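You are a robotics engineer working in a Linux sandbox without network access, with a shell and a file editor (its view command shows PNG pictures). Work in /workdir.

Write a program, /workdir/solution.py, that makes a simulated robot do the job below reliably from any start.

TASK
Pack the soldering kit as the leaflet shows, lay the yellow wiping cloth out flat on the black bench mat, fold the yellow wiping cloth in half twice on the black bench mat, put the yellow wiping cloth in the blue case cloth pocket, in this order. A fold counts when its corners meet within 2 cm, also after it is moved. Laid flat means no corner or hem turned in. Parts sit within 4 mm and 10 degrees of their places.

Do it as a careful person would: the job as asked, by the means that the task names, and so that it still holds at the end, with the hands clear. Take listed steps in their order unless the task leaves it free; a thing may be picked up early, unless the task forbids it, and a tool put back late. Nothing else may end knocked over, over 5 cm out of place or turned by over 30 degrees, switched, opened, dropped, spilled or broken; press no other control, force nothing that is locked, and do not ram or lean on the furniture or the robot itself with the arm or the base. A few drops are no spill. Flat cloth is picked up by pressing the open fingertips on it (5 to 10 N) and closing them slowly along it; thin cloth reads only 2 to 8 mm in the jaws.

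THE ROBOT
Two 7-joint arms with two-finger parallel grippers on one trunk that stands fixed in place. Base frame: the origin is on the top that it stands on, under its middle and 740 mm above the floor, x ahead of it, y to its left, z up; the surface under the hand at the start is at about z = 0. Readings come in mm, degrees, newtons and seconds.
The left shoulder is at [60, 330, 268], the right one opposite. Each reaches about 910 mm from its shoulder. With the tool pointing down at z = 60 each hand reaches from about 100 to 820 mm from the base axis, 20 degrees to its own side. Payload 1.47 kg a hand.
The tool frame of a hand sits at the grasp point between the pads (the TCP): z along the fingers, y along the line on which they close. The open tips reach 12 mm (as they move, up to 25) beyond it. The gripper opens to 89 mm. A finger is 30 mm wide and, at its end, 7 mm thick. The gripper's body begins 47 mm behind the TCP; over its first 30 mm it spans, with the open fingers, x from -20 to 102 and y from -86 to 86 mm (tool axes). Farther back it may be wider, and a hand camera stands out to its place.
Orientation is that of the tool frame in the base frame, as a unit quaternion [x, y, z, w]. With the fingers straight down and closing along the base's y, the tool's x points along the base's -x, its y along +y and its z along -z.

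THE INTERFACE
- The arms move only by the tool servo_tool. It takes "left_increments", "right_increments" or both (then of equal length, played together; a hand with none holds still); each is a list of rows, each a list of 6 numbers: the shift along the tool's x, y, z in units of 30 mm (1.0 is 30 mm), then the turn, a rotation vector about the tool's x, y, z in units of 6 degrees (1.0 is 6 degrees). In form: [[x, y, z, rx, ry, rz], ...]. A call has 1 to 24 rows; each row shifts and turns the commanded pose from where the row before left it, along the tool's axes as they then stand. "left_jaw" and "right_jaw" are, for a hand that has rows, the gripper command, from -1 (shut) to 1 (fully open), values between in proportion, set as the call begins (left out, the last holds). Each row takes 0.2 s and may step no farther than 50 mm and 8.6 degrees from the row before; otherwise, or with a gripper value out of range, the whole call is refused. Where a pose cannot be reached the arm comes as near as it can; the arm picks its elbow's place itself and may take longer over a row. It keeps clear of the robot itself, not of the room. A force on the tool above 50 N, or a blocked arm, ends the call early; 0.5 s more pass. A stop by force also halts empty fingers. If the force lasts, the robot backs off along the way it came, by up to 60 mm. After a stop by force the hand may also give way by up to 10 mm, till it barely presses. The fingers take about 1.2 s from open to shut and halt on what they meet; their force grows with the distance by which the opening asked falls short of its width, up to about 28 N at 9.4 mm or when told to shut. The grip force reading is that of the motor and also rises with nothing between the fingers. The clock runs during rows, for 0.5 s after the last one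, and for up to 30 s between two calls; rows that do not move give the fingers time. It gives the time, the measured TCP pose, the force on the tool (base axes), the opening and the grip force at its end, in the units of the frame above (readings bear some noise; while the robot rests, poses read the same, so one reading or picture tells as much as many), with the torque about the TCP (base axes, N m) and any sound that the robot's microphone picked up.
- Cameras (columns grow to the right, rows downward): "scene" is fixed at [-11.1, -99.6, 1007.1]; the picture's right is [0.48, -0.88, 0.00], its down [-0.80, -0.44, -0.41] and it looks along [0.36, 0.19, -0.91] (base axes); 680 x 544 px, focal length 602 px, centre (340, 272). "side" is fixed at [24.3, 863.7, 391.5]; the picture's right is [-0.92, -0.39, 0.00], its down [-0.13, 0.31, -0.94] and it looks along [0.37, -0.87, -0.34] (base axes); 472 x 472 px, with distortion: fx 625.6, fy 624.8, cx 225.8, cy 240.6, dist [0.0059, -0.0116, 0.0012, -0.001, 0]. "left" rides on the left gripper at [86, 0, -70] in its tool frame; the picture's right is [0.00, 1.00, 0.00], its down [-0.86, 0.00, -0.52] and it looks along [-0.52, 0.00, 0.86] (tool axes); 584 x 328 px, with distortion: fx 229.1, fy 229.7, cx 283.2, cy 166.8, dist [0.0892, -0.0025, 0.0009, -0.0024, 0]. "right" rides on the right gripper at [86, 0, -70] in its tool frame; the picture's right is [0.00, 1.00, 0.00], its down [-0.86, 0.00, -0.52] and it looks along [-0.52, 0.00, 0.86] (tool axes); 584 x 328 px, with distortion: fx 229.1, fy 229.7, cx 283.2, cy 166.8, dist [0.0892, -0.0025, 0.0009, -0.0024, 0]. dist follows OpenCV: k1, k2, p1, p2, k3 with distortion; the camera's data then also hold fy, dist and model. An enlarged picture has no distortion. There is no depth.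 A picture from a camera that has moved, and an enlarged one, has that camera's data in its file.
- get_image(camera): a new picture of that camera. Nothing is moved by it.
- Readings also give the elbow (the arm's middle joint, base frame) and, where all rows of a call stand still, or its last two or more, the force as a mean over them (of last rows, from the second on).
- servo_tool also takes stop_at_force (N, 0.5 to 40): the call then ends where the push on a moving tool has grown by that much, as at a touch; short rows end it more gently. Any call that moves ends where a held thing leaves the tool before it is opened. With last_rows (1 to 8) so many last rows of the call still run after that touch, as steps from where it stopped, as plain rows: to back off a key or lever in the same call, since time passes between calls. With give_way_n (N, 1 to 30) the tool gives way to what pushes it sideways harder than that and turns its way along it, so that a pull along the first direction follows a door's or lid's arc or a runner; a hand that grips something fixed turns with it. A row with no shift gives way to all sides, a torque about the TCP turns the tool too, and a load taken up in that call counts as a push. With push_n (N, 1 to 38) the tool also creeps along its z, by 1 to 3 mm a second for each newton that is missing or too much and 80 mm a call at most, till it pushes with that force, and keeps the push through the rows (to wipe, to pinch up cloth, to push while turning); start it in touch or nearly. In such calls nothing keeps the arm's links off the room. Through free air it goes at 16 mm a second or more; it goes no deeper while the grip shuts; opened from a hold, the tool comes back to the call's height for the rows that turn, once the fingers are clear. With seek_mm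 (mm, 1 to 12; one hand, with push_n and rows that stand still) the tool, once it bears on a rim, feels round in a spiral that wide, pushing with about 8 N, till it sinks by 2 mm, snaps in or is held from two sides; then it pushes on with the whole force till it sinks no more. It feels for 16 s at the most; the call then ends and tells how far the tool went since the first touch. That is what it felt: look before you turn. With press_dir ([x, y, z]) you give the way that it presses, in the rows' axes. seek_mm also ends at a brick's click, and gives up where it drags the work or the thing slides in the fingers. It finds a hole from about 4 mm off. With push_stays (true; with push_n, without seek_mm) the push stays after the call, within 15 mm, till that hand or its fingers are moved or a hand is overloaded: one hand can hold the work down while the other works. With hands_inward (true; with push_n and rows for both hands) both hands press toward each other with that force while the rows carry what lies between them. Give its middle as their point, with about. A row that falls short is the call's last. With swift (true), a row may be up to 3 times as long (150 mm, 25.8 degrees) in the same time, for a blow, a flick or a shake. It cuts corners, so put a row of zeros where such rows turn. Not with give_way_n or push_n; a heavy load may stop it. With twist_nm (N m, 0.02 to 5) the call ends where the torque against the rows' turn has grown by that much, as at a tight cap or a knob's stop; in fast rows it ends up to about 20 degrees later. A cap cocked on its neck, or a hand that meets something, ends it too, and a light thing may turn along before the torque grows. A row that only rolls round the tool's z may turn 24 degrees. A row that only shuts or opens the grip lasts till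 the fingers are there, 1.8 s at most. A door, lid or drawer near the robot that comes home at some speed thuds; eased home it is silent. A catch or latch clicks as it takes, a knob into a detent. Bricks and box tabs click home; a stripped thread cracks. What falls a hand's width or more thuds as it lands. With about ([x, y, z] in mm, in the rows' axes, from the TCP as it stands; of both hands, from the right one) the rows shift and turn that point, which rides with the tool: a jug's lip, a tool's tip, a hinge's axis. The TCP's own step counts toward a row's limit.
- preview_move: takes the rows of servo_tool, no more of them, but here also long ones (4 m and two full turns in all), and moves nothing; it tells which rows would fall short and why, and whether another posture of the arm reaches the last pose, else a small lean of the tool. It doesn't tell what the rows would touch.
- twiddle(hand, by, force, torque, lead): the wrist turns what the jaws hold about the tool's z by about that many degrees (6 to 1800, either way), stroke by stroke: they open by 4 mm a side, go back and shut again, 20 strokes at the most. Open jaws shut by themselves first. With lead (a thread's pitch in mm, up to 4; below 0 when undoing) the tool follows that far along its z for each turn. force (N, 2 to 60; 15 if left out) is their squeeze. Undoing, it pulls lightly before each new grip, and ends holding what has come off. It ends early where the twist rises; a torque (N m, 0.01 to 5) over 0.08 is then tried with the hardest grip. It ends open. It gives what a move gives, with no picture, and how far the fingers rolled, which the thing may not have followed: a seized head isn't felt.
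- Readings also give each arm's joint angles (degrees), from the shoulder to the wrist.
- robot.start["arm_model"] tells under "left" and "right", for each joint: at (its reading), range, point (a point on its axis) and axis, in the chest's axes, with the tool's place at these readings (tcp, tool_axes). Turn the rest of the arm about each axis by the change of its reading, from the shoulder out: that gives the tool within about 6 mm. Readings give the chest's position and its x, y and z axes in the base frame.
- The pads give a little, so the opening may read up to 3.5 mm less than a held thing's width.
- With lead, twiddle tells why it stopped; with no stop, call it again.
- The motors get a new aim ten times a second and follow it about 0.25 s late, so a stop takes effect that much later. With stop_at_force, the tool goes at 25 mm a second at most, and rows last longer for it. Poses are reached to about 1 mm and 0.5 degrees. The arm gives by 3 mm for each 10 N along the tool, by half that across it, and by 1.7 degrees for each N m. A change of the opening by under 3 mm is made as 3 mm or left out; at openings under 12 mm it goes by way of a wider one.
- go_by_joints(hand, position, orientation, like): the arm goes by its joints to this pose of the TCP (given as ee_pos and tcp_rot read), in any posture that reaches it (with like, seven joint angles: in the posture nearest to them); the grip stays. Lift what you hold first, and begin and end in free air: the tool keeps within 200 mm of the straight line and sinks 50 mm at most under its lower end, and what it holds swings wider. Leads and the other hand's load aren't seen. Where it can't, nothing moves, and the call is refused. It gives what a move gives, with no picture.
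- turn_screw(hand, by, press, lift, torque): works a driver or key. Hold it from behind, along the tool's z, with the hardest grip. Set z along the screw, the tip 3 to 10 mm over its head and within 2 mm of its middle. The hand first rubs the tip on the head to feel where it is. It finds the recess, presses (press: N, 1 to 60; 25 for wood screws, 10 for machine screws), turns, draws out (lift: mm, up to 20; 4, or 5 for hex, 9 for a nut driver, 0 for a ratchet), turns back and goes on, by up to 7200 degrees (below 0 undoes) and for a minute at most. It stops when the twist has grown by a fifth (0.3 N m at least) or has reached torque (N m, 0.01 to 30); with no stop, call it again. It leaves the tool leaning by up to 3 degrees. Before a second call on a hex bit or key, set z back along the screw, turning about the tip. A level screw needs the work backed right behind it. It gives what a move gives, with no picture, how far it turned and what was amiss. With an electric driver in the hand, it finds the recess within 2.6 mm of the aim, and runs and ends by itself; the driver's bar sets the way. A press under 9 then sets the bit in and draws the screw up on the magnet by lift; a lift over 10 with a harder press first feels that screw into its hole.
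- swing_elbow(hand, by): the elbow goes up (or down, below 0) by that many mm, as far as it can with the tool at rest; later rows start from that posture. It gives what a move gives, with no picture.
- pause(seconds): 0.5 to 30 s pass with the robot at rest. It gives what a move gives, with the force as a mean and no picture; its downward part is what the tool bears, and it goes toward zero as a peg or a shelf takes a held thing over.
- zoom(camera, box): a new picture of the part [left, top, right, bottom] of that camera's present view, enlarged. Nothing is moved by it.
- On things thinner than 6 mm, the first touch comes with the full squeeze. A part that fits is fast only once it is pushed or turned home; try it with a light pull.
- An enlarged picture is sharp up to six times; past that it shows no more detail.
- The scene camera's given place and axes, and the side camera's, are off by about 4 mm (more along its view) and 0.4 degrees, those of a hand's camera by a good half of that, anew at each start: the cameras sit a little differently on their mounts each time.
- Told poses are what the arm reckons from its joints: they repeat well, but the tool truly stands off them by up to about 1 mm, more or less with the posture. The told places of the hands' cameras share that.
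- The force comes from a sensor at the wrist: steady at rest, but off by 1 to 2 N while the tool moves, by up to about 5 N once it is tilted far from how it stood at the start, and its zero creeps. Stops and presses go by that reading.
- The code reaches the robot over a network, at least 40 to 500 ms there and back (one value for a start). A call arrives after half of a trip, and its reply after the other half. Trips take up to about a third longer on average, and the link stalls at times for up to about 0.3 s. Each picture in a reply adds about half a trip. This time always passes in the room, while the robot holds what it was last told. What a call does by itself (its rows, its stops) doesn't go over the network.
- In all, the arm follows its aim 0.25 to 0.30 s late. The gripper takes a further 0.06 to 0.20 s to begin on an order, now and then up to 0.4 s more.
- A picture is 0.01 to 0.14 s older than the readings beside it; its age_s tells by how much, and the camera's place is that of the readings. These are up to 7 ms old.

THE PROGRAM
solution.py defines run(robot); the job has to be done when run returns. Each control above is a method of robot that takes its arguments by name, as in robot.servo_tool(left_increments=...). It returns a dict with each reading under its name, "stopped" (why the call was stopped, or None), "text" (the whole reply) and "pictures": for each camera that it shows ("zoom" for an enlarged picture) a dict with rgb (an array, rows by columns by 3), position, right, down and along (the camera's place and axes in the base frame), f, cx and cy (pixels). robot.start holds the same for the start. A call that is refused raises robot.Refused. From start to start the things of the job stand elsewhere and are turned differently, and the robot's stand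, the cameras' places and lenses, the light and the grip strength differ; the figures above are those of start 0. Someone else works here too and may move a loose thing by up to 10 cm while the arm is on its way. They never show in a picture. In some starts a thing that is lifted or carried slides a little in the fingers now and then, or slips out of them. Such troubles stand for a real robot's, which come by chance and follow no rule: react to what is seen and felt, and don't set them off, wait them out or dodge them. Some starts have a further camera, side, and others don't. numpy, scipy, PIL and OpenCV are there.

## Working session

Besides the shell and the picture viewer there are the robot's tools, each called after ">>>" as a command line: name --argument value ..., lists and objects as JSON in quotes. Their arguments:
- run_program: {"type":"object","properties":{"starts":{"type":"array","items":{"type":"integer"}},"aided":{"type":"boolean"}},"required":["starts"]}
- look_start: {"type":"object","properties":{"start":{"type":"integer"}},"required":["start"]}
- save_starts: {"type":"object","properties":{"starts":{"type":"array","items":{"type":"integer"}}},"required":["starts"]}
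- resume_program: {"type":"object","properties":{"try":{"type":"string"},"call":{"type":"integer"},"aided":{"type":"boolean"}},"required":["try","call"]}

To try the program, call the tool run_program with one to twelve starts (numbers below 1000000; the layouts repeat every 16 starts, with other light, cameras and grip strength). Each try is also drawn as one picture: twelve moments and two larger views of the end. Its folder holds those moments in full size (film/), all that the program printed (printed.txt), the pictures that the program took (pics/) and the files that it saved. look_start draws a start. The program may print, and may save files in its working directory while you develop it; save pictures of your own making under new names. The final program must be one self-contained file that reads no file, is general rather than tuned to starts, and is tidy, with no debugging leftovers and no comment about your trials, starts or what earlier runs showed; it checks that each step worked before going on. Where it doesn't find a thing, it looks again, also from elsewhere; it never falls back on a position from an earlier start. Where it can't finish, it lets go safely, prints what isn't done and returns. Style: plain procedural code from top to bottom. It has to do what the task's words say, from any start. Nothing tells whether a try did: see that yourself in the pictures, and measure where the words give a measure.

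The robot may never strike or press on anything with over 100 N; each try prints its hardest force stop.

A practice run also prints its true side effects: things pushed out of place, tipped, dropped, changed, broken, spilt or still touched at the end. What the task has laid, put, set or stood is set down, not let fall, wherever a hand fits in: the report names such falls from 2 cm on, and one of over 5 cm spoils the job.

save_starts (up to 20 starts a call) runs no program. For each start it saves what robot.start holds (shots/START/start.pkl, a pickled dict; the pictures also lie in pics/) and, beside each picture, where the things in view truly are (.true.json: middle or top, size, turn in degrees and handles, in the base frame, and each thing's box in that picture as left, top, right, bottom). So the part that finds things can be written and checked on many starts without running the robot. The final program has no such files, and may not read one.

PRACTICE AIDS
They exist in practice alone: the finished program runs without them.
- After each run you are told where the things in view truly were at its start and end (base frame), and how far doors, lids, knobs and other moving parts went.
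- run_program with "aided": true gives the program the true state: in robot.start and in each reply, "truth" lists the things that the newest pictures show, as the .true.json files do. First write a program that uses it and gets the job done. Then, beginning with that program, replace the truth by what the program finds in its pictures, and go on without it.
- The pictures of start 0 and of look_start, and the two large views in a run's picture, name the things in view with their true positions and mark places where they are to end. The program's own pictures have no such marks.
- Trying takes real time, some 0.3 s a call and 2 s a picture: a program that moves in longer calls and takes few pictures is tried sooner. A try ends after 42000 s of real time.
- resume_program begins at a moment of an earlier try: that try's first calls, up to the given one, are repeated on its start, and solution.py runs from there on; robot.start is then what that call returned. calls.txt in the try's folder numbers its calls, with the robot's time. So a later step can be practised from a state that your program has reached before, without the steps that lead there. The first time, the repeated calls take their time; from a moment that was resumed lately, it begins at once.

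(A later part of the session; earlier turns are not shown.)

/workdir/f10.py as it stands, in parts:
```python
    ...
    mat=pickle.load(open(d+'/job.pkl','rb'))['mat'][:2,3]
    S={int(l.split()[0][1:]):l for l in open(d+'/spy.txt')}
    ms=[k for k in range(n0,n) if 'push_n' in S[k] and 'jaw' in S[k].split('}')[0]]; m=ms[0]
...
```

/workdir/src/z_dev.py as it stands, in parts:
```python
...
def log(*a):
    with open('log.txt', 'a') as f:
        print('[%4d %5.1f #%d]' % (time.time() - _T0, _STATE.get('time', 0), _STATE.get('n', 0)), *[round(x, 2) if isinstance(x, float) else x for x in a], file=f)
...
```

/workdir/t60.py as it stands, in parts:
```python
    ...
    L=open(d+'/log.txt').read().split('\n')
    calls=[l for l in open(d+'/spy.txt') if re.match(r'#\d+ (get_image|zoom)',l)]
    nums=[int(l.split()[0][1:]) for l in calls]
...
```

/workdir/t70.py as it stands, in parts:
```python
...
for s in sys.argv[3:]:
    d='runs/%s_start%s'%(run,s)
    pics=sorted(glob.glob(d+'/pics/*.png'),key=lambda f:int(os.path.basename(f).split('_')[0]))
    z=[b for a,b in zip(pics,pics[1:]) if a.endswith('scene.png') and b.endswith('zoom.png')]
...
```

>>> run_program --starts '[3660,3667,3685,3707,3727,3736,3744,3762,3783,3801,3821,3830]' --aided true

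```text
start 3660: the program ran to its end; ended at 890 s after 506 calls; force stops 0; side effects: none; picture: runs/057_start3660/film.png
truly, at the start (base frame, mm): orange gas can middle [455.0, -57.0, 55.0], turned 147.0 degrees; heat gel bottle middle [426.0, 22.0, 40.0], turned 18.0 degrees; red fitting brush middle [281.0, 63.0, 13.0], turned -71.0 degrees; blue fitting brush middle [280.0, 0.0, 13.0], turned -90.0 degrees; small flux tin middle [353.0, -80.0, 18.0], turned 10.0 degrees; green solder reel middle [382.0, 130.0, 23.0], turned -97.0 degrees; red tape spool middle [153.0, -70.0, 14.0], turned 13.0 degrees; brown abrasive block middle [244.0, -71.0, 15.0], turned 41.0 degrees; small olive box middle [214.0, 135.0, 16.0], turned -163.0 degrees; yellow wiping cloth middle [309.0, -221.0, 6.0], its own corners [[175.0, -148.0, 3.0], [168.0, -327.0, 1.0], [441.0, -354.0, 1.0], [446.0, -119.0, 4.0]], 64% lying open; black bench mat top [322.0, 0.0, 2.0], turned 90.0 degrees; blue case cloth pocket top [431.0, 330.0, 4.0], turned 90.0 degrees; yellow pipe tail middle [363.0, -386.0, 49.0], turned 90.0 degrees; blue pipe tail middle [311.0, -386.0, 49.0], turned 90.0 degrees; red pipe tail middle [259.0, -386.0, 49.0], turned 90.0 degrees; white pipe liner middle [363.0, -434.0, 17.0], turned 90.0 degrees
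truly, at the end (base frame, mm): orange gas can middle [314.0, 405.0, 57.0], turned 148.0 degrees; heat gel bottle middle [314.0, 344.0, 42.0], turned 19.0 degrees; red fitting brush middle [314.0, 292.0, 64.0], turned -155.0 degrees; blue fitting brush middle [314.0, 249.0, 64.0], turned -176.0 degrees; small flux tin middle [253.0, 401.0, 20.0], turned 11.0 degrees; green solder reel middle [253.0, 327.0, 25.0], turned -98.0 degrees; red tape spool middle [253.0, 257.0, 16.0], turned 14.0 degrees; brown abrasive block middle [196.0, 378.0, 17.0], turned -90.0 degrees; small olive box middle [196.0, 275.0, 18.0], turned -91.0 degrees; yellow wiping cloth middle [431.0, 323.0, 11.0], its own corners [[376.0, 225.0, 16.0], [353.0, 251.0, 11.0], [361.0, 225.0, 16.0], [474.0, 407.0, 37.0]], 27% lying open; black bench mat top [322.0, 0.0, 2.0], turned 90.0 degrees; blue case cloth pocket top [431.0, 330.0, 4.0], turned 90.0 degrees; manifold leaflet middle [509.0, -670.0, 133.0], turned -90.0 degrees; new cartridge middle [205.0, 665.0, 30.0], turned 90.0 degrees; blue pipe tail middle [311.0, -386.0, 49.0], turned 90.0 degrees; yellow pipe tail middle [363.0, -386.0, 49.0], turned 90.0 degrees

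start 3667: the program ran to its end; ended at 1007 s after 539 calls; force stops 0; side effects: none; picture: runs/057_start3667/film.png
truly, at the start (base frame, mm): orange gas can middle [390.0, 126.0, 55.0], turned 40.0 degrees; heat gel bottle middle [376.0, 191.0, 40.0], turned 178.0 degrees; red fitting brush middle [274.0, 161.0, 13.0], turned -105.0 degrees; blue fitting brush middle [270.0, 102.0, 13.0], turned -94.0 degrees; small flux tin middle [361.0, 23.0, 18.0], turned -59.0 degrees; green solder reel middle [417.0, 265.0, 23.0], turned 90.0 degrees; red tape spool middle [172.0, 187.0, 14.0], turned -177.0 degrees; brown abrasive block middle [213.0, 31.0, 15.0], turned -50.0 degrees; small olive box middle [217.0, 251.0, 16.0], turned -154.0 degrees; yellow wiping cloth middle [257.0, -123.0, 10.0], its own corners [[124.0, -45.0, 1.0], [117.0, -227.0, 1.0], [390.0, -250.0, 1.0], [392.0, -16.0, 3.0]], 64% lying open; black bench mat top [322.0, 100.0, 2.0], turned 90.0 degrees; blue case cloth pocket top [431.0, 430.0, 4.0], turned 90.0 degrees; blue soldering case middle [345.0, 430.0, 19.0], turned -90.0 degrees; soldering kit leaflet middle [595.0, 90.0, 133.0], turned -90.0 degrees; yellow pipe tail middle [363.0, -286.0, 49.0], turned 90.0 degrees; blue pipe tail middle [311.0, -286.0, 49.0], turned 90.0 degrees
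truly, at the end (base frame, mm): orange gas can middle [315.0, 505.0, 57.0], turned 41.0 degrees; heat gel bottle middle [315.0, 443.0, 42.0], turned 178.0 degrees; red fitting brush middle [315.0, 392.0, 64.0], turned -175.0 degrees; blue fitting brush middle [316.0, 348.0, 64.0], turned -154.0 degrees; small flux tin middle [253.0, 501.0, 20.0], turned -57.0 degrees; green solder reel middle [253.0, 426.0, 25.0], turned 91.0 degrees; red tape spool middle [253.0, 358.0, 16.0], turned -174.0 degrees; brown abrasive block middle [196.0, 478.0, 17.0], turned -90.0 degrees; small olive box middle [196.0, 374.0, 18.0], turned -91.0 degrees; yellow wiping cloth middle [424.0, 421.0, 11.0], its own corners [[368.0, 328.0, 5.0], [352.0, 354.0, 11.0], [353.0, 334.0, 8.0], [368.0, 361.0, 12.0]], 26% lying open; black bench mat top [322.0, 100.0, 2.0], turned 90.0 degrees; blue case cloth pocket top [431.0, 430.0, 4.0], turned 90.0 degrees; manifold leaflet middle [509.0, -570.0, 133.0], turned -90.0 degrees; push-fit stop end middle [194.0, -559.0, 15.0], turned 90.0 degrees; yellow valve handle middle [188.0, -610.0, 10.0], turned -99.0 degrees; push-fit stop end middle [182.0, -506.0, 15.0], turned 90.0 degrees

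start 3685: the program ran to its end; ended at 784 s after 439 calls; force stops 1, the hardest at 50 N; side effects: none; picture: runs/057_start3685/film.png
truly, at the start (base frame, mm): orange gas can middle [144.0, -132.0, 54.0], turned -35.0 degrees; heat gel bottle middle [379.0, -120.0, 40.0], turned -20.0 degrees; red fitting brush middle [277.0, -82.0, 13.0], turned -87.0 degrees; blue fitting brush middle [264.0, -140.0, 13.0], turned -89.0 degrees; small flux tin middle [361.0, -231.0, 18.0], turned -56.0 degrees; green solder reel middle [396.0, -12.0, 23.0], turned 59.0 degrees; red tape spool middle [308.0, -8.0, 14.0], turned 142.0 degrees; brown abrasive block middle [266.0, -235.0, 15.0], turned 95.0 degrees; small olive box middle [193.0, 25.0, 16.0], turned -14.0 degrees; yellow wiping cloth middle [296.0, -385.0, 9.0], its own corners [[164.0, -305.0, 3.0], [154.0, -486.0, 1.0], [426.0, -516.0, 1.0], [434.0, -282.0, 3.0]], 64% lying open; black bench mat top [323.0, -150.0, 2.0], turned 90.0 degrees; blue case cloth pocket top [431.0, 180.0, 4.0], turned 90.0 degrees; yellow pipe tail middle [363.0, -536.0, 49.0], turned 90.0 degrees; blue pipe tail middle [311.0, -536.0, 49.0], turned 90.0 degrees; soldering kit leaflet middle [595.0, -160.0, 133.0], turned -90.0 degrees; red pipe tail middle [259.0, -536.0, 49.0], turned 90.0 degrees
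truly, at the end (base frame, mm): orange gas can middle [316.0, 255.0, 57.0], turned -40.0 degrees; heat gel bottle middle [315.0, 193.0, 42.0], turned -20.0 degrees; red fitting brush middle [315.0, 142.0, 64.0], turned 179.0 degrees; blue fitting brush middle [315.0, 97.0, 64.0], turned 180.0 degrees; small flux tin middle [254.0, 250.0, 20.0], turned -57.0 degrees; green solder reel middle [254.0, 176.0, 25.0], turned 57.0 degrees; red tape spool middle [254.0, 107.0, 16.0], turned 156.0 degrees; brown abrasive block middle [196.0, 229.0, 17.0], turned 90.0 degrees; small olive box middle [196.0, 124.0, 18.0], turned -90.0 degrees; yellow wiping cloth middle [421.0, 168.0, 11.0], its own corners [[367.0, 259.0, 5.0], [367.0, 254.0, 9.0], [356.0, 240.0, 21.0], [371.0, 251.0, 5.0]], 26% lying open; black bench mat top [323.0, -150.0, 2.0], turned 90.0 degrees; blue case cloth pocket top [431.0, 180.0, 4.0], turned 90.0 degrees; pressure reducer leaflet middle [469.0, 655.0, 133.0], turned -90.0 degrees; blue pipe tail middle [311.0, -536.0, 49.0], turned 90.0 degrees; yellow pipe tail middle [363.0, -536.0, 49.0], turned 90.0 degrees; red pipe tail middle [259.0, -536.0, 49.0], turned 90.0 degrees

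start 3707: the program ran to its end; ended at 568 s after 385 calls; force stops 0; side effects: none; picture: runs/057_start3707/film.png
truly, at the start (base frame, mm): orange gas can middle [417.0, -236.0, 55.0], turned -126.0 degrees; heat gel bottle middle [177.0, -150.0, 40.0], turned 168.0 degrees; red fitting brush middle [275.0, -120.0, 13.0], turned -89.0 degrees; blue fitting brush middle [278.0, -178.0, 13.0], turned -83.0 degrees; small flux tin middle [385.0, -163.0, 18.0], turned 90.0 degrees; green solder reel middle [430.0, -90.0, 23.0], turned 159.0 degrees; red tape spool middle [346.0, -257.0, 14.0], turned 71.0 degrees; brown abrasive block middle [208.0, -238.0, 15.0], turned 170.0 degrees; small olive box middle [268.0, -49.0, 16.0], turned -135.0 degrees; yellow wiping cloth middle [309.0, -421.0, 6.0], its own corners [[175.0, -348.0, 3.0], [167.0, -527.0, 1.0], [441.0, -554.0, 1.0], [446.0, -320.0, 4.0]], 64% lying open; black bench mat top [322.0, -200.0, 2.0], turned 90.0 degrees; blue case cloth pocket top [431.0, 130.0, 4.0], turned 90.0 degrees; yellow pipe tail middle [363.0, -586.0, 49.0], turned 90.0 degrees; blue pipe tail middle [311.0, -586.0, 49.0], turned 90.0 degrees; soldering kit leaflet middle [595.0, -210.0, 133.0], turned -90.0 degrees; red pipe tail middle [259.0, -586.0, 49.0], turned 90.0 degrees
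truly, at the end (base frame, mm): orange gas can middle [314.0, 204.0, 57.0], turned -124.0 degrees; heat gel bottle middle [314.0, 143.0, 42.0], turned 170.0 degrees; red fitting brush middle [315.0, 91.0, 64.0], turned -178.0 degrees; blue fitting brush middle [314.0, 47.0, 64.0], turned -177.0 degrees; small flux tin middle [252.0, 201.0, 20.0], turned 91.0 degrees; green solder reel middle [252.0, 126.0, 25.0], turned 160.0 degrees; red tape spool middle [253.0, 56.0, 16.0], turned 74.0 degrees; brown abrasive block middle [196.0, 178.0, 17.0], turned 90.0 degrees; small olive box middle [196.0, 74.0, 18.0], turned -89.0 degrees; yellow wiping cloth middle [440.0, 122.0, 11.0], its own corners [[387.0, 25.0, 35.0], [373.0, 48.0, 11.0], [375.0, 29.0, 8.0], [482.0, 195.0, 38.0]], 26% lying open; black bench mat top [322.0, -200.0, 2.0], turned 90.0 degrees; blue case cloth pocket top [432.0, 130.0, 4.0], turned 90.0 degrees; pressure reducer leaflet middle [469.0, 605.0, 133.0], turned -90.0 degrees; blue pipe tail middle [311.0, -586.0, 49.0], turned 90.0 degrees; yellow pipe tail middle [363.0, -586.0, 49.0], turned 90.0 degrees; red pipe tail middle [259.0, -586.0, 49.0], turned 90.0 degrees

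start 3727: the program ran to its end; ended at 723 s after 408 calls; force stops 0; side effects: none; picture: runs/057_start3727/film.png
truly, at the start (base frame, mm): orange gas can middle [439.0, -145.0, 55.0], turned 21.0 degrees; heat gel bottle middle [458.0, 14.0, 40.0], turned 153.0 degrees; red fitting brush middle [272.0, -26.0, 13.0], turned -97.0 degrees; blue fitting brush middle [237.0, -79.0, 13.0], turned -85.0 degrees; small flux tin middle [353.0, -159.0, 18.0], turned -89.0 degrees; green solder reel middle [388.0, -37.0, 23.0], turned -59.0 degrees; red tape spool middle [203.0, 37.0, 14.0], turned -10.0 degrees; brown abrasive block middle [301.0, 50.0, 15.0], turned -175.0 degrees; small olive box middle [260.0, -192.0, 16.0], turned -12.0 degrees; yellow wiping cloth middle [309.0, -321.0, 6.0], its own corners [[175.0, -248.0, 3.0], [168.0, -427.0, 1.0], [441.0, -454.0, 1.0], [446.0, -219.0, 4.0]], 64% lying open; black bench mat top [323.0, -100.0, 2.0], turned 90.0 degrees; blue case cloth pocket top [431.0, 230.0, 4.0], turned 90.0 degrees; blue soldering case middle [345.0, 230.0, 19.0], turned -90.0 degrees; soldering kit leaflet middle [595.0, -110.0, 133.0], turned -90.0 degrees; yellow pipe tail middle [363.0, -486.0, 49.0], turned 90.0 degrees; blue pipe tail middle [311.0, -486.0, 49.0], turned 90.0 degrees
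truly, at the end (base frame, mm): orange gas can middle [316.0, 305.0, 57.0], turned 21.0 degrees; heat gel bottle middle [315.0, 243.0, 42.0], turned 152.0 degrees; red fitting brush middle [314.0, 193.0, 64.0], turned 178.0 degrees; blue fitting brush middle [316.0, 147.0, 64.0], turned 179.0 degrees; small flux tin middle [252.0, 298.0, 20.0], turned -91.0 degrees; green solder reel middle [253.0, 226.0, 25.0], turned -60.0 degrees; red tape spool middle [253.0, 158.0, 16.0], turned 4.0 degrees; brown abrasive block middle [195.0, 278.0, 17.0], turned -90.0 degrees; small olive box middle [196.0, 174.0, 18.0], turned -90.0 degrees; yellow wiping cloth middle [433.0, 215.0, 10.0], its own corners [[382.0, 125.0, 22.0], [362.0, 143.0, 11.0], [364.0, 127.0, 9.0], [383.0, 146.0, 12.0]], 26% lying open; black bench mat top [323.0, -100.0, 2.0], turned 90.0 degrees; blue case cloth pocket top [431.0, 230.0, 4.0], turned 90.0 degrees; pressure reducer leaflet middle [468.0, 705.0, 133.0], turned -90.0 degrees; blue pipe tail middle [311.0, -486.0, 49.0], turned 90.0 degrees; yellow pipe tail middle [363.0, -486.0, 49.0], turned 90.0 degrees; red pipe tail middle [259.0, -486.0, 49.0], turned 90.0 degrees

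start 3736: the program ran to its end; ended at 729 s after 458 calls; force stops 0; side effects: none; picture: runs/057_start3736/film.png
truly, at the start (base frame, mm): orange gas can middle [393.0, 209.0, 55.0], turned 156.0 degrees; heat gel bottle middle [258.0, 232.0, 40.0], turned -124.0 degrees; red fitting brush middle [275.0, 175.0, 13.0], turned -90.0 degrees; blue fitting brush middle [278.0, 135.0, 13.0], turned -90.0 degrees; small flux tin middle [440.0, 27.0, 18.0], turned -74.0 degrees; green solder reel middle [411.0, 129.0, 23.0], turned -109.0 degrees; red tape spool middle [297.0, 6.0, 14.0], turned -52.0 degrees; brown abrasive block middle [185.0, 56.0, 15.0], turned 13.0 degrees; small olive box middle [153.0, 169.0, 16.0], turned -138.0 degrees; yellow wiping cloth middle [262.0, -131.0, 9.0], its own corners [[128.0, -57.0, 1.0], [123.0, -239.0, 1.0], [396.0, -259.0, 1.0], [395.0, -24.0, 3.0]], 63% lying open; black bench mat top [322.0, 100.0, 2.0], turned 90.0 degrees; blue case cloth pocket top [431.0, 430.0, 4.0], turned 90.0 degrees; soldering kit leaflet middle [595.0, 90.0, 133.0], turned -90.0 degrees; blue soldering case middle [345.0, 430.0, 19.0], turned -90.0 degrees; yellow pipe tail middle [363.0, -286.0, 49.0], turned 90.0 degrees; blue pipe tail middle [311.0, -286.0, 49.0], turned 90.0 degrees
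truly, at the end (base frame, mm): orange gas can middle [316.0, 504.0, 57.0], turned 157.0 degrees; heat gel bottle middle [314.0, 444.0, 42.0], turned -124.0 degrees; red fitting brush middle [315.0, 391.0, 64.0], turned 177.0 degrees; blue fitting brush middle [315.0, 348.0, 64.0], turned -158.0 degrees; small flux tin middle [252.0, 501.0, 20.0], turned -74.0 degrees; green solder reel middle [252.0, 425.0, 25.0], turned -108.0 degrees; red tape spool middle [252.0, 356.0, 16.0], turned -51.0 degrees; brown abrasive block middle [195.0, 478.0, 17.0], turned 90.0 degrees; small olive box middle [195.0, 376.0, 18.0], turned 91.0 degrees; yellow wiping cloth middle [431.0, 460.0, 13.0], its own corners [[360.0, 535.0, 23.0], [363.0, 535.0, 36.0], [362.0, 533.0, 35.0], [344.0, 421.0, 33.0]], 30% lying open; black bench mat top [322.0, 100.0, 2.0], turned 90.0 degrees; blue case cloth pocket top [431.0, 430.0, 4.0], turned 90.0 degrees; manifold leaflet middle [509.0, -570.0, 133.0], turned -90.0 degrees; yellow valve handle middle [188.0, -610.0, 10.0], turned -99.0 degrees; blue soldering case middle [345.0, 430.0, 19.0], turned -90.0 degrees; push-fit stop end middle [182.0, -400.0, 15.0], turned 90.0 degrees
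Not done: the cloth is not in the pocket

start 3744: the program ran to its end; ended at 616 s after 397 calls; force stops 0; side effects: none; picture: runs/057_start3744/film.png
truly, at the start (base frame, mm): orange gas can middle [416.0, -84.0, 55.0], turned -84.0 degrees; heat gel bottle middle [418.0, 152.0, 40.0], turned -45.0 degrees; red fitting brush middle [262.0, 80.0, 13.0], turned -93.0 degrees; blue fitting brush middle [235.0, 25.0, 13.0], turned -85.0 degrees; small flux tin middle [388.0, 42.0, 18.0], turned 101.0 degrees; green solder reel middle [335.0, 143.0, 23.0], turned 116.0 degrees; red tape spool middle [408.0, -26.0, 14.0], turned -177.0 degrees; brown abrasive block middle [288.0, -53.0, 15.0], turned -81.0 degrees; small olive box middle [221.0, 145.0, 16.0], turned 37.0 degrees; yellow wiping cloth middle [309.0, -221.0, 6.0], its own corners [[175.0, -148.0, 3.0], [168.0, -327.0, 1.0], [441.0, -354.0, 1.0], [446.0, -119.0, 4.0]], 64% lying open; black bench mat top [322.0, 0.0, 2.0], turned 90.0 degrees; blue case cloth pocket top [431.0, 330.0, 4.0], turned 90.0 degrees; soldering kit leaflet middle [595.0, -10.0, 133.0], turned -90.0 degrees; yellow pipe tail middle [363.0, -386.0, 49.0], turned 90.0 degrees; blue pipe tail middle [311.0, -386.0, 49.0], turned 90.0 degrees; blue soldering case middle [345.0, 330.0, 19.0], turned -90.0 degrees
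truly, at the end (base frame, mm): orange gas can middle [315.0, 404.0, 57.0], turned -85.0 degrees; heat gel bottle middle [315.0, 343.0, 42.0], turned -46.0 degrees; red fitting brush middle [315.0, 293.0, 64.0], turned -179.0 degrees; blue fitting brush middle [314.0, 248.0, 64.0], turned 180.0 degrees; small flux tin middle [253.0, 400.0, 20.0], turned 103.0 degrees; green solder reel middle [252.0, 326.0, 25.0], turned 116.0 degrees; red tape spool middle [252.0, 257.0, 16.0], turned -131.0 degrees; brown abrasive block middle [196.0, 378.0, 17.0], turned -90.0 degrees; small olive box middle [196.0, 275.0, 18.0], turned 90.0 degrees; yellow wiping cloth middle [429.0, 314.0, 10.0], its own corners [[374.0, 225.0, 35.0], [364.0, 250.0, 9.0], [361.0, 233.0, 8.0], [366.0, 252.0, 10.0]], 27% lying open; black bench mat top [322.0, 0.0, 2.0], turned 90.0 degrees; blue case cloth pocket top [431.0, 330.0, 4.0], turned 90.0 degrees; manifold leaflet middle [509.0, -670.0, 133.0], turned -90.0 degrees; new cartridge middle [205.0, 665.0, 30.0], turned 90.0 degrees; blue pipe tail middle [311.0, -386.0, 49.0], turned 90.0 degrees; yellow pipe tail middle [363.0, -386.0, 49.0], turned 90.0 degrees

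start 3762: the program ran to its end; ended at 646 s after 402 calls; force stops 0; side effects: none; picture: runs/057_start3762/film.png
truly, at the start (base frame, mm): orange gas can middle [353.0, -46.0, 55.0], turned 63.0 degrees; heat gel bottle middle [300.0, 157.0, 40.0], turned 151.0 degrees; red fitting brush middle [269.0, 68.0, 13.0], turned -103.0 degrees; blue fitting brush middle [240.0, -13.0, 13.0], turned -92.0 degrees; small flux tin middle [386.0, 68.0, 18.0], turned -91.0 degrees; green solder reel middle [393.0, 159.0, 23.0], turned 167.0 degrees; red tape spool middle [424.0, -3.0, 14.0], turned -36.0 degrees; brown abrasive block middle [174.0, -62.0, 15.0], turned -7.0 degrees; small olive box middle [197.0, 145.0, 16.0], turned -27.0 degrees; yellow wiping cloth middle [309.0, -221.0, 6.0], its own corners [[175.0, -148.0, 3.0], [167.0, -327.0, 1.0], [441.0, -354.0, 1.0], [446.0, -120.0, 4.0]], 64% lying open; black bench mat top [322.0, 0.0, 2.0], turned 90.0 degrees; blue case cloth pocket top [431.0, 330.0, 4.0], turned 90.0 degrees; soldering kit leaflet middle [595.0, -10.0, 133.0], turned -90.0 degrees; blue soldering case middle [345.0, 330.0, 19.0], turned -90.0 degrees; yellow pipe tail middle [363.0, -386.0, 49.0], turned 90.0 degrees; blue pipe tail middle [311.0, -386.0, 49.0], turned 90.0 degrees
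truly, at the end (base frame, mm): orange gas can middle [314.0, 405.0, 57.0], turned 63.0 degrees; heat gel bottle middle [315.0, 343.0, 42.0], turned 151.0 degrees; red fitting brush middle [316.0, 292.0, 64.0], turned 180.0 degrees; blue fitting brush middle [316.0, 247.0, 64.0], turned 180.0 degrees; small flux tin middle [252.0, 400.0, 20.0], turned -92.0 degrees; green solder reel middle [252.0, 326.0, 25.0], turned 169.0 degrees; red tape spool middle [252.0, 256.0, 16.0], turned -23.0 degrees; brown abrasive block middle [197.0, 378.0, 17.0], turned -90.0 degrees; small olive box middle [196.0, 275.0, 18.0], turned -89.0 degrees; yellow wiping cloth middle [433.0, 318.0, 12.0], its own corners [[377.0, 225.0, 38.0], [360.0, 250.0, 7.0], [372.0, 225.0, 27.0], [488.0, 400.0, 30.0]], 26% lying open; black bench mat top [322.0, 0.0, 2.0], turned 90.0 degrees; blue case cloth pocket top [432.0, 330.0, 4.0], turned 90.0 degrees; manifold leaflet middle [509.0, -670.0, 133.0], turned -90.0 degrees; new cartridge middle [205.0, 665.0, 30.0], turned 90.0 degrees; blue pipe tail middle [311.0, -386.0, 49.0], turned 90.0 degrees; yellow pipe tail middle [363.0, -386.0, 49.0], turned 90.0 degrees

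start 3783: the program ran to its end; ended at 739 s after 490 calls; force stops 0; side effects: none; picture: runs/057_start3783/film.png
truly, at the start (base frame, mm): orange gas can middle [412.0, 37.0, 55.0], turned 143.0 degrees; heat gel bottle middle [316.0, 139.0, 40.0], turned -6.0 degrees; red fitting brush middle [275.0, 75.0, 13.0], turned -90.0 degrees; blue fitting brush middle [299.0, 27.0, 13.0], turned -87.0 degrees; small flux tin middle [343.0, -44.0, 18.0], turned 78.0 degrees; green solder reel middle [194.0, 127.0, 23.0], turned 86.0 degrees; red tape spool middle [417.0, 113.0, 14.0], turned -161.0 degrees; brown abrasive block middle [213.0, -64.0, 15.0], turned -103.0 degrees; small olive box middle [252.0, 148.0, 16.0], turned -88.0 degrees; yellow wiping cloth middle [321.0, -236.0, 10.0], its own corners [[188.0, -158.0, 3.0], [180.0, -338.0, 1.0], [453.0, -365.0, 1.0], [459.0, -132.0, 3.0]], 64% lying open; black bench mat top [322.0, 0.0, 2.0], turned 90.0 degrees; blue case cloth pocket top [431.0, 330.0, 4.0], turned 90.0 degrees; blue soldering case middle [345.0, 330.0, 19.0], turned -90.0 degrees; soldering kit leaflet middle [595.0, -10.0, 133.0], turned -90.0 degrees; yellow pipe tail middle [363.0, -386.0, 49.0], turned 90.0 degrees; blue pipe tail middle [311.0, -386.0, 49.0], turned 90.0 degrees
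truly, at the end (base frame, mm): orange gas can middle [315.0, 405.0, 57.0], turned 144.0 degrees; heat gel bottle middle [314.0, 344.0, 42.0], turned -6.0 degrees; red fitting brush middle [314.0, 292.0, 64.0], turned -177.0 degrees; blue fitting brush middle [315.0, 249.0, 64.0], turned -178.0 degrees; small flux tin middle [252.0, 401.0, 20.0], turned 59.0 degrees; green solder reel middle [252.0, 327.0, 25.0], turned 86.0 degrees; red tape spool middle [253.0, 257.0, 16.0], turned -163.0 degrees; brown abrasive block middle [195.0, 377.0, 17.0], turned -90.0 degrees; small olive box middle [196.0, 276.0, 18.0], turned -90.0 degrees; yellow wiping cloth middle [423.0, 310.0, 10.0], its own corners [[356.0, 399.0, 5.0], [386.0, 389.0, 11.0], [362.0, 388.0, 18.0], [437.0, 309.0, 5.0]], 26% lying open; black bench mat top [322.0, 0.0, 2.0], turned 90.0 degrees; blue case cloth pocket top [431.0, 330.0, 4.0], turned 90.0 degrees; manifold leaflet middle [509.0, -670.0, 133.0], turned -90.0 degrees; new cartridge middle [205.0, 665.0, 30.0], turned 90.0 degrees; blue pipe tail middle [311.0, -386.0, 49.0], turned 90.0 degrees; yellow pipe tail middle [363.0, -386.0, 49.0], turned 90.0 degrees

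start 3801: the program ran to its end; ended at 670 s after 411 calls; force stops 0; side effects: none; picture: runs/057_start3801/film.png
truly, at the start (base frame, mm): orange gas can middle [422.0, 76.0, 55.0], turned -108.0 degrees; heat gel bottle middle [442.0, 143.0, 40.0], turned -30.0 degrees; red fitting brush middle [272.0, 73.0, 13.0], turned -88.0 degrees; blue fitting brush middle [283.0, 17.0, 13.0], turned -102.0 degrees; small flux tin middle [434.0, -56.0, 18.0], turned -84.0 degrees; green solder reel middle [345.0, 158.0, 23.0], turned -143.0 degrees; red tape spool middle [342.0, -101.0, 14.0], turned 2.0 degrees; brown abrasive block middle [157.0, -32.0, 15.0], turned 14.0 degrees; small olive box middle [204.0, 136.0, 16.0], turned -97.0 degrees; yellow wiping cloth middle [309.0, -221.0, 6.0], its own corners [[175.0, -148.0, 3.0], [168.0, -327.0, 1.0], [441.0, -354.0, 1.0], [446.0, -119.0, 4.0]], 64% lying open; black bench mat top [322.0, 0.0, 2.0], turned 90.0 degrees; blue case cloth pocket top [431.0, 330.0, 4.0], turned 90.0 degrees; blue soldering case middle [345.0, 330.0, 19.0], turned -90.0 degrees; soldering kit leaflet middle [595.0, -10.0, 133.0], turned -90.0 degrees; yellow pipe tail middle [363.0, -386.0, 49.0], turned 90.0 degrees; blue pipe tail middle [311.0, -386.0, 49.0], turned 90.0 degrees
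truly, at the end (base frame, mm): orange gas can middle [315.0, 404.0, 57.0], turned -110.0 degrees; heat gel bottle middle [315.0, 343.0, 42.0], turned -30.0 degrees; red fitting brush middle [314.0, 292.0, 64.0], turned -176.0 degrees; blue fitting brush middle [315.0, 248.0, 64.0], turned -179.0 degrees; small flux tin middle [253.0, 400.0, 20.0], turned -84.0 degrees; green solder reel middle [252.0, 327.0, 25.0], turned -143.0 degrees; red tape spool middle [252.0, 258.0, 16.0], turned 2.0 degrees; brown abrasive block middle [195.0, 379.0, 17.0], turned 90.0 degrees; small olive box middle [197.0, 276.0, 18.0], turned -90.0 degrees; yellow wiping cloth middle [435.0, 304.0, 12.0], its own corners [[395.0, 221.0, 50.0], [364.0, 232.0, 12.0], [369.0, 225.0, 28.0], [394.0, 254.0, 13.0]], 25% lying open; black bench mat top [322.0, 0.0, 2.0], turned 90.0 degrees; blue case cloth pocket top [431.0, 330.0, 4.0], turned 90.0 degrees; manifold leaflet middle [509.0, -670.0, 133.0], turned -90.0 degrees; new cartridge middle [205.0, 665.0, 30.0], turned 90.0 degrees; push-fit stop end middle [194.0, -553.0, 15.0], turned 90.0 degrees; blue pipe tail middle [311.0, -386.0, 49.0], turned 90.0 degrees

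start 3821: the program ran to its end; ended at 915 s after 444 calls; force stops 0; side effects: none; picture: runs/057_start3821/film.png
truly, at the start (base frame, mm): orange gas can middle [250.0, 136.0, 55.0], turned -14.0 degrees; heat gel bottle middle [410.0, 126.0, 40.0], turned 23.0 degrees; red fitting brush middle [288.0, 69.0, 13.0], turned -90.0 degrees; blue fitting brush middle [286.0, -3.0, 13.0], turned -90.0 degrees; small flux tin middle [402.0, 56.0, 18.0], turned -2.0 degrees; green solder reel middle [356.0, -70.0, 23.0], turned 85.0 degrees; red tape spool middle [154.0, 45.0, 14.0], turned 54.0 degrees; brown abrasive block middle [247.0, -91.0, 15.0], turned -33.0 degrees; small olive box middle [165.0, 146.0, 16.0], turned -16.0 degrees; yellow wiping cloth middle [339.0, -221.0, 10.0], its own corners [[207.0, -139.0, 3.0], [196.0, -319.0, 1.0], [468.0, -352.0, 1.0], [479.0, -119.0, 3.0]], 64% lying open; black bench mat top [323.0, 0.0, 2.0], turned 90.0 degrees; blue case cloth pocket top [431.0, 330.0, 4.0], turned 90.0 degrees; blue soldering case middle [345.0, 330.0, 19.0], turned -90.0 degrees; soldering kit leaflet middle [595.0, -10.0, 133.0], turned -90.0 degrees; yellow pipe tail middle [363.0, -386.0, 49.0], turned 90.0 degrees; blue pipe tail middle [311.0, -386.0, 49.0], turned 90.0 degrees
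truly, at the end (base frame, mm): orange gas can middle [315.0, 405.0, 57.0], turned -15.0 degrees; heat gel bottle middle [315.0, 343.0, 42.0], turned 22.0 degrees; red fitting brush middle [314.0, 291.0, 64.0], turned -110.0 degrees; blue fitting brush middle [315.0, 248.0, 64.0], turned -179.0 degrees; small flux tin middle [253.0, 399.0, 20.0], turned -4.0 degrees; green solder reel middle [252.0, 326.0, 25.0], turned 84.0 degrees; red tape spool middle [252.0, 257.0, 16.0], turned 68.0 degrees; brown abrasive block middle [197.0, 379.0, 17.0], turned -91.0 degrees; small olive box middle [196.0, 276.0, 18.0], turned -90.0 degrees; yellow wiping cloth middle [432.0, 320.0, 11.0], its own corners [[371.0, 225.0, 30.0], [368.0, 264.0, 7.0], [372.0, 244.0, 5.0], [383.0, 251.0, 24.0]], 26% lying open; black bench mat top [323.0, 0.0, 2.0], turned 90.0 degrees; blue case cloth pocket top [431.0, 330.0, 4.0], turned 90.0 degrees; manifold leaflet middle [509.0, -670.0, 133.0], turned -90.0 degrees; new cartridge middle [205.0, 665.0, 30.0], turned 90.0 degrees; push-fit stop end middle [194.0, -553.0, 15.0], turned 90.0 degrees; blue pipe tail middle [311.0, -386.0, 49.0], turned 90.0 degrees

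start 3830: the program ran to its end; ended at 803 s after 439 calls; force stops 1, the hardest at 50 N; side effects: none; picture: runs/057_start3830/film.png
truly, at the start (base frame, mm): orange gas can middle [426.0, -42.0, 55.0], turned -14.0 degrees; heat gel bottle middle [400.0, 42.0, 40.0], turned 58.0 degrees; red fitting brush middle [299.0, 78.0, 13.0], turned -91.0 degrees; blue fitting brush middle [295.0, 28.0, 13.0], turned -90.0 degrees; small flux tin middle [338.0, -61.0, 18.0], turned -90.0 degrees; green solder reel middle [388.0, 146.0, 23.0], turned -134.0 degrees; red tape spool middle [233.0, -70.0, 14.0], turned 8.0 degrees; brown abrasive block middle [169.0, -12.0, 15.0], turned 106.0 degrees; small olive box middle [293.0, 140.0, 16.0], turned -148.0 degrees; yellow wiping cloth middle [309.0, -221.0, 6.0], its own corners [[175.0, -148.0, 3.0], [168.0, -327.0, 1.0], [441.0, -354.0, 1.0], [446.0, -119.0, 4.0]], 64% lying open; black bench mat top [322.0, 0.0, 2.0], turned 90.0 degrees; blue case cloth pocket top [431.0, 330.0, 4.0], turned 90.0 degrees; yellow pipe tail middle [363.0, -386.0, 49.0], turned 90.0 degrees; blue pipe tail middle [311.0, -386.0, 49.0], turned 90.0 degrees; red pipe tail middle [259.0, -386.0, 49.0], turned 90.0 degrees; soldering kit leaflet middle [595.0, -10.0, 133.0], turned -90.0 degrees
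truly, at the end (base frame, mm): orange gas can middle [314.0, 405.0, 57.0], turned -14.0 degrees; heat gel bottle middle [315.0, 344.0, 42.0], turned 58.0 degrees; red fitting brush middle [316.0, 293.0, 64.0], turned 177.0 degrees; blue fitting brush middle [315.0, 248.0, 64.0], turned 178.0 degrees; small flux tin middle [255.0, 401.0, 20.0], turned -90.0 degrees; green solder reel middle [253.0, 326.0, 25.0], turned -135.0 degrees; red tape spool middle [253.0, 258.0, 16.0], turned 9.0 degrees; brown abrasive block middle [195.0, 379.0, 17.0], turned 90.0 degrees; small olive box middle [196.0, 275.0, 18.0], turned -90.0 degrees; yellow wiping cloth middle [418.0, 311.0, 9.0], its own corners [[364.0, 400.0, 19.0], [401.0, 376.0, 18.0], [361.0, 381.0, 27.0], [360.0, 382.0, 5.0]], 26% lying open; black bench mat top [322.0, 0.0, 2.0], turned 90.0 degrees; blue case cloth pocket top [431.0, 330.0, 4.0], turned 90.0 degrees; manifold leaflet middle [509.0, -670.0, 133.0], turned -90.0 degrees; new cartridge middle [205.0, 665.0, 30.0], turned 90.0 degrees; blue pipe tail middle [311.0, -386.0, 49.0], turned 90.0 degrees; yellow pipe tail middle [363.0, -386.0, 49.0], turned 90.0 degrees
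```

```bash
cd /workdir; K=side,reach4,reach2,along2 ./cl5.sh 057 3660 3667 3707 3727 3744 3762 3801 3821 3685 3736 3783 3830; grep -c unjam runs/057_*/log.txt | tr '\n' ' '
```

```text
3660 {'side': -1, 'reach4': 36, 'reach2': 40, 'along2': 82} 
   A(-6 165 5) B(-8 -169 9) C(-4 -179 7) D(-3 157 3) FOLDED g0 r40 o3.1 last[  78.4 -129.8] s20 
   A(11 -184 3) B(-16 -155 8) C(-5 -179 5) D(108 3 29) FOLDED o5.5 s16 
   A(53 224 16) B(30 250 11) C(38 224 16) D(151 406 37) STOWED
3667 {'side': -1, 'reach4': 43, 'reach2': 40, 'along2': 82} 
   A(-9 165 7) B(-8 -169 9) C(-5 -179 6) D(-3 161 3) FOLDED g0 r40 o2.9 last[  78.1 -129.3] s20 
   A(5 -190 3) B(-9 -165 9) C(-6 -179 5) D(72 -76 28) FOLDED o4.1 s16 
   A(44 227 5) B(28 253 11) C(29 233 8) D(44 260 12) STOWED
3707 {'side': -1, 'reach4': 43, 'reach2': 37, 'along2': 82} 
   A(-7 167 7) B(-7 -165 9) C(-6 -177 8) D(-4 160 3) FOLDED g0 r37 o2.8 last[  77.2 -132.5] s20 
   A(9 -196 1) B(-8 -157 10) C(-6 -177 8) D(105 -12 33) FOLDED o5.2 s16 
   A(63 225 35) B(49 248 11) C(51 229 8) D(158 395 38) STOWED
3727 {'side': -1, 'reach4': 36, 'reach2': 40, 'along2': 74} 
   A(-5 164 8) B(-9 -172 9) C(-6 -178 8) D(1 161 3) FOLDED g0 r40 o3.3 last[  67.5 -130. ] s20 
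   A(5 -191 3) B(-13 -165 6) C(-7 -178 3) D(8 -175 9) FOLDED o3.7 s16 
   A(60 224 22) B(40 242 11) C(42 226 9) D(61 245 12) STOWED
3744 {'side': -1, 'reach4': 36, 'reach2': 40, 'along2': 82} 
   A(-6 158 11) B(8 -173 5) C(-3 -180 13) D(-5 157 3) FOLDED g0 r40 o3.2 last[  79.5 -131. ] s20 
   A(10 -210 1) B(1 -166 8) C(-5 -180 11) D(2 -136 11) FOLDED o3.2 s16 
   A(51 224 35) B(41 249 9) C(38 232 8) D(43 251 10) STOWED
3762 {'side': -1, 'reach4': 43, 'reach2': 40, 'along2': 82} 
   A(-8 169 6) B(-8 -164 10) C(-6 -177 8) D(-2 162 3) FOLDED g0 r40 o2.9 last[  77.8 -130.5] s20 
   A(5 -194 13) B(-13 -153 12) C(-6 -177 8) D(114 0 30) FOLDED o4.1 s16 
   A(54 226 38) B(37 251 7) C(49 226 27) D(165 401 30) STOWED
3801 {'side': -1, 'reach4': 43, 'reach2': 37, 'along2': 82} 
   A(-7 166 5) B(-10 -169 10) C(-7 -178 8) D(-3 160 3) FOLDED g0 r37 o2.8 last[  76.8 -133.5] s20 
   A(24 -203 1) B(-13 -163 10) C(-7 -178 7) D(23 -139 9) FOLDED o3.2 s16 
   A(72 221 50) B(41 232 12) C(46 225 28) D(71 254 13) STOWED
3821 {'side': -1, 'reach4': 36, 'reach2': 40, 'along2': 74} 
   A(-7 168 4) B(-8 -164 11) C(-6 -178 9) D(-3 159 3) FOLDED g0 r40 o2.6 s0 
   A(-2 168 3) B(-10 -157 11) C(-7 -175 9) D(12 151 3) g9 r38 o4.0 last[  69.2 -119.2] s20 
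   A(3 -211 1) B(-12 -152 8) C(-8 -173 5) D(13 -163 23) FOLDED o3.3 s16 
   A(47 226 30) B(44 265 7) C(48 245 5) D(59 252 24) STOWED
3685 {'side': 1, 'reach4': 42, 'reach2': 40, 'along2': 82} 
   A(-20 169 4) B(-14 -167 10) C(-11 -175 7) D(-16 163 3) FOLDED g0 r40 o10.9 s0 
   A(-20 167 4) B(-5 -169 6) C(-7 -174 5) D(-16 163 3) g9 r38 o3.7 last[ 64.6 117.2] s20 
   A(-22 164 3) B(-20 161 5) C(-21 148 10) D(-16 163 3) FOLDED o6.1 s10 
   A(43 409 5) B(43 404 9) C(32 390 21) D(47 401 5) STOWED
3736 {'side': 1, 'reach4': 42, 'reach2': 40, 'along2': 82} 
   A(-18 170 8) B(-16 -162 11) C(-13 -175 9) D(-12 164 3) FOLDED g0 r40 o3.2 last[ 65.9 125.7] s20 
   A(-18 170 5) B(-18 165 8) C(-14 160 15) D(-12 164 3) FOLDED o5.1 s10 
   A(37 435 23) B(40 435 36) C(39 433 35) D(21 321 33) NOT DONE the cloth is not in the pocket
3783 {'side': 1, 'reach4': 42, 'reach2': 40, 'along2': 82} 
   A(-15 169 4) B(-16 -168 9) C(-12 -176 7) D(-11 161 3) FOLDED g0 r40 o11.2 s0 
   A(-15 169 4) B(-10 -169 9) C(-9 -175 7) D(-11 161 3) g11 r38 o3.6 last[ 68.2 113.2] s20 
   A(-15 167 4) B(28 154 6) C(-6 152 17) D(-11 161 3) FOLDED o4.3 s10 
   A(33 399 5) B(63 389 11) C(39 388 18) D(114 309 5) STOWED
3830 {'side': 1, 'reach4': 42, 'reach2': 40, 'along2': 82} 
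   A(-16 167 9) B(-15 -168 9) C(-12 -177 6) D(-13 161 3) FOLDED g0 r40 o10.4 s0 
   A(-17 164 10) B(-11 -171 12) C(-8 -176 5) D(-13 161 3) g11 r38 o3.2 last[ 67.5 111.6] s20 
   A(-17 164 10) B(34 143 6) C(-10 142 22) D(-13 161 3) FOLDED o4.3 s10 
   A(41 399 19) B(78 375 18) C(38 380 27) D(37 381 5) STOWED
runs/057_start3660/log.txt:0 runs/057_start3667/log.txt:0 runs/057_start3685/log.txt:1 runs/057_start3707/log.txt:0 runs/057_start3727/log.txt:0 runs/057_start3736/log.txt:1 runs/057_start3744/log.txt:0 runs/057_start3762/log.txt:0 runs/057_start3783/log.txt:2 runs/057_start3801/log.txt:1 runs/057_start3821/log.txt:0 runs/057_start3830/log.txt:2 
```

```bash
cd /workdir; for s in 3660 3667 3707 3727 3744 3762 3801 3821; do echo == $s; awk '/FOLDED/{n++} n==1' runs/057_start$s/log.txt | grep "loads\| up \|held\|unjam" | cut -d']' -f2- | cut -c1-150; done; for s in 3685 3783; do echo == $s; awk '/FOLDED/{n++} n==1' runs/057_start$s/log.txt | grep "loads\| up \|held\|unjam" | cut -d']' -f2- | cut -c1-190; done
```

```text
== 3660
   loads 47:3/0 47:2/3 47:2/4 40:4/2 32:6/2 22:2/4 18:2/4 11:5/3 3:7/3 [2.3]
   up T [[18, 165, 23], [-16, -155, 9], [-5, -179, 6], [2, 154, 6]] 0.48
   held [  78.4 -129.8] T [[17, -92, 18], [-16, -155, 8], [-5, -179, 5], [109, 4, 28]] 0.27
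== 3667
   loads 46:1/0 47:3/1 47:3/2 40:2/2 31:3/3 26:3/3 17:0/6 10:0/6 4:8/4 [2.3]
   up T [[8, 165, 4], [-9, -165, 10], [-5, -179, 7], [9, 159, 3]] 0.48
   held [  78.1 -129.3] T [[0, -112, 24], [-9, -165, 9], [-6, -179, 6], [63, -67, 31]] 0.26
== 3707
   loads 44:3/2 44:4/3 44:4/3 36:4/2 26:3/2 18:3/5 10:4/4 4:7/6 [2.5]
   up T [[0, 160, 23], [-8, -159, 11], [-6, -177, 8], [-2, 137, 4]] 0.48
   held [  77.2 -132.5] T [[0, -119, 23], [-8, -157, 11], [-6, -177, 8], [105, -14, 33]] 0.27
== 3727
   loads 47:2/1 47:3/3 47:3/3 40:4/2 33:3/3 25:2/6 17:8/1 11:9/-1 3:3/6 [2.]
   up T [[22, 149, 45], [-12, -164, 10], [-6, -178, 7], [23, 153, 5]] 0.47
   held [  67.5 -130. ] T [[18, -132, 66], [-12, -165, 10], [-7, -178, 6], [15, -112, 36]] 0.26
== 3744
   loads 47:2/2 47:4/2 47:4/2 40:1/5 31:6/-1 23:3/4 17:2/4 11:6/1 4:7/5 [2.5]
   up T [[11, 157, 32], [4, -169, 7], [-4, -179, 13], [12, 154, 18]] 0.47
   held [  79.5 -131. ] T [[1, -117, 24], [3, -167, 7], [-4, -179, 12], [13, -117, 22]] 0.24
== 3762
   loads 48:2/2 48:2/4 48:3/2 40:3/2 31:3/4 24:7/-0 19:1/5 11:1/6 3:5/4 [2.6]
   up T [[13, 172, 3], [-13, -154, 11], [-6, -177, 8], [18, 154, 3]] 0.49
   held [  77.8 -130.5] T [[15, -90, 8], [-14, -153, 11], [-6, -177, 8], [118, 12, 15]] 0.29
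== 3801
   unjam 8.5
   loads 44:1/1 44:3/2 44:4/3 36:2/3 27:4/2 20:4/1 13:3/4 8:7/2 24:8/1 18:-0/8 11:3/4 3:8/0 [3.1]
   up T [[15, 163, 19], [-13, -163, 10], [-7, -178, 7], [19, 155, 12]] 0.48
   held [  76.8 -133.5] T [[7, -122, 6], [-13, -163, 10], [-7, -178, 7], [23, -139, 11]] 0.27
== 3821
   loads 47:3/2 47:2/2 47:4/3 38:2/4 32:5/3 25:5/2 18:3/3 11:1/5 4:0/9 [2.4]
   up T [[-5, 138, 16], [-9, -161, 11], [-6, -178, 9], [10, 122, 21]] 0.47
   loads 45:3/0 45:3/2 45:4/2 38:2/3 31:3/4 25:5/2 18:0/6 12:2/5 4:6/4 [2.5]
   up T [[13, 158, 24], [-11, -152, 12], [-6, -173, 9], [20, 142, 21]] 0.46
   held [  69.2 -119.2] T [[6, -89, 32], [-11, -152, 12], [-6, -173, 9], [13, -106, 31]] 0.25
== 3685
   unjam 9.9
   loads 47:5/6 47:5/5 47:3/5 39:4/1 30:4/3 24:3/7 31:3/2 21:8/4 18:4/0 25:5/2 16:1/8 12:-0/10 10:-1/14 24:1/4 14:4/1 12:1/8 11:-2/16 [2.1]
   up T [[-20, 167, 4], [2, -167, 21], [1, -173, 18], [-16, 163, 3]] 0.48
   loads 46:5/4 46:4/5 46:4/5 38:5/3 30:2/5 25:5/3 31:4/1 22:2/7 18:4/4 26:5/2 16:4/5 12:3/5 4:8/1 [2.2]
   up T [[-22, 164, 3], [4, -168, 24], [5, -171, 18], [-16, 163, 3]] 0.47
   held [ 64.6 117.2] T [[-22, 164, 3], [-14, 95, 39], [19, 101, 58], [-15, 163, 3]] 0.25
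== 3783
   unjam 11.5
   loads 48:2/8 48:3/3 48:3/3 40:5/3 30:5/2 24:1/8 32:2/5 22:7/1 18:5/2 25:1/5 16:8/1 13:5/3 12:5/6 24:4/2 16:3/3 19:3/5 12:7/4 [1.2]
   up T [[-15, 169, 4], [-2, -161, 37], [1, -173, 23], [-11, 161, 3]] 0.48
   unjam 7.9
   loads 44:4/4 44:3/4 44:3/4 38:6/4 31:3/2 24:2/6 31:3/3 22:6/3 19:1/7 25:4/2 17:2/9 11:3/5 8:8/1 24:1/1 18:-1/12 10:4/2 6:6/7 [2.2]
   up T [[-15, 167, 4], [-2, -156, 43], [6, -172, 20], [-11, 161, 3]] 0.47
   held [ 68.2 113.2] T [[-15, 167, 4], [37, 150, 9], [62, 53, 25], [-11, 161, 3]] 0.26
```

```bash
cd /workdir; cat > t71.py <<'P'
# hand-camera pictures logged after a log line: t71.py RUN 'pattern' nth starts
import sys,glob,os,re,cv2,numpy as np
run,pat,nth=sys.argv[1],sys.argv[2],int(sys.argv[3]); ims=[]
for s in sys.argv[4:]:
    d='runs/%s_start%s'%(run,s)
    L=[l for l in open(d+'/log.txt') if pat in l]
    n=int(re.search(r'#(\d+)',L[nth]).group(1))
    calls=[l for l in open(d+'/spy.txt') if re.match(r'#\d+ (get_image|zoom)',l)]
    k=[int(l.split()[0][1:]) for l in calls].index(n)
    pics=sorted([p for p in glob.glob(d+'/pics/*.png') if not os.path.basename(p).startswith('000')],key=lambda f:int(os.path.basename(f).split('_')[0]))
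    im=cv2.imread(pics[k]); im=cv2.resize(im[60:,120:460],None,fx=1.5,fy=1.5); cv2.putText(im,s,(3,14),0,.5,(255,255,255),1); ims.append(im)
while len(ims)%3: ims.append(0*ims[0])
cv2.imwrite('v/m.png',np.vstack([np.hstack(ims[i:i+3]) for i in range(0,len(ims),3)]))
P
python3 t71.py 057 ' up ' 0 3660 3727 3744 3685 3783 3736
```

```text
(no output)
```

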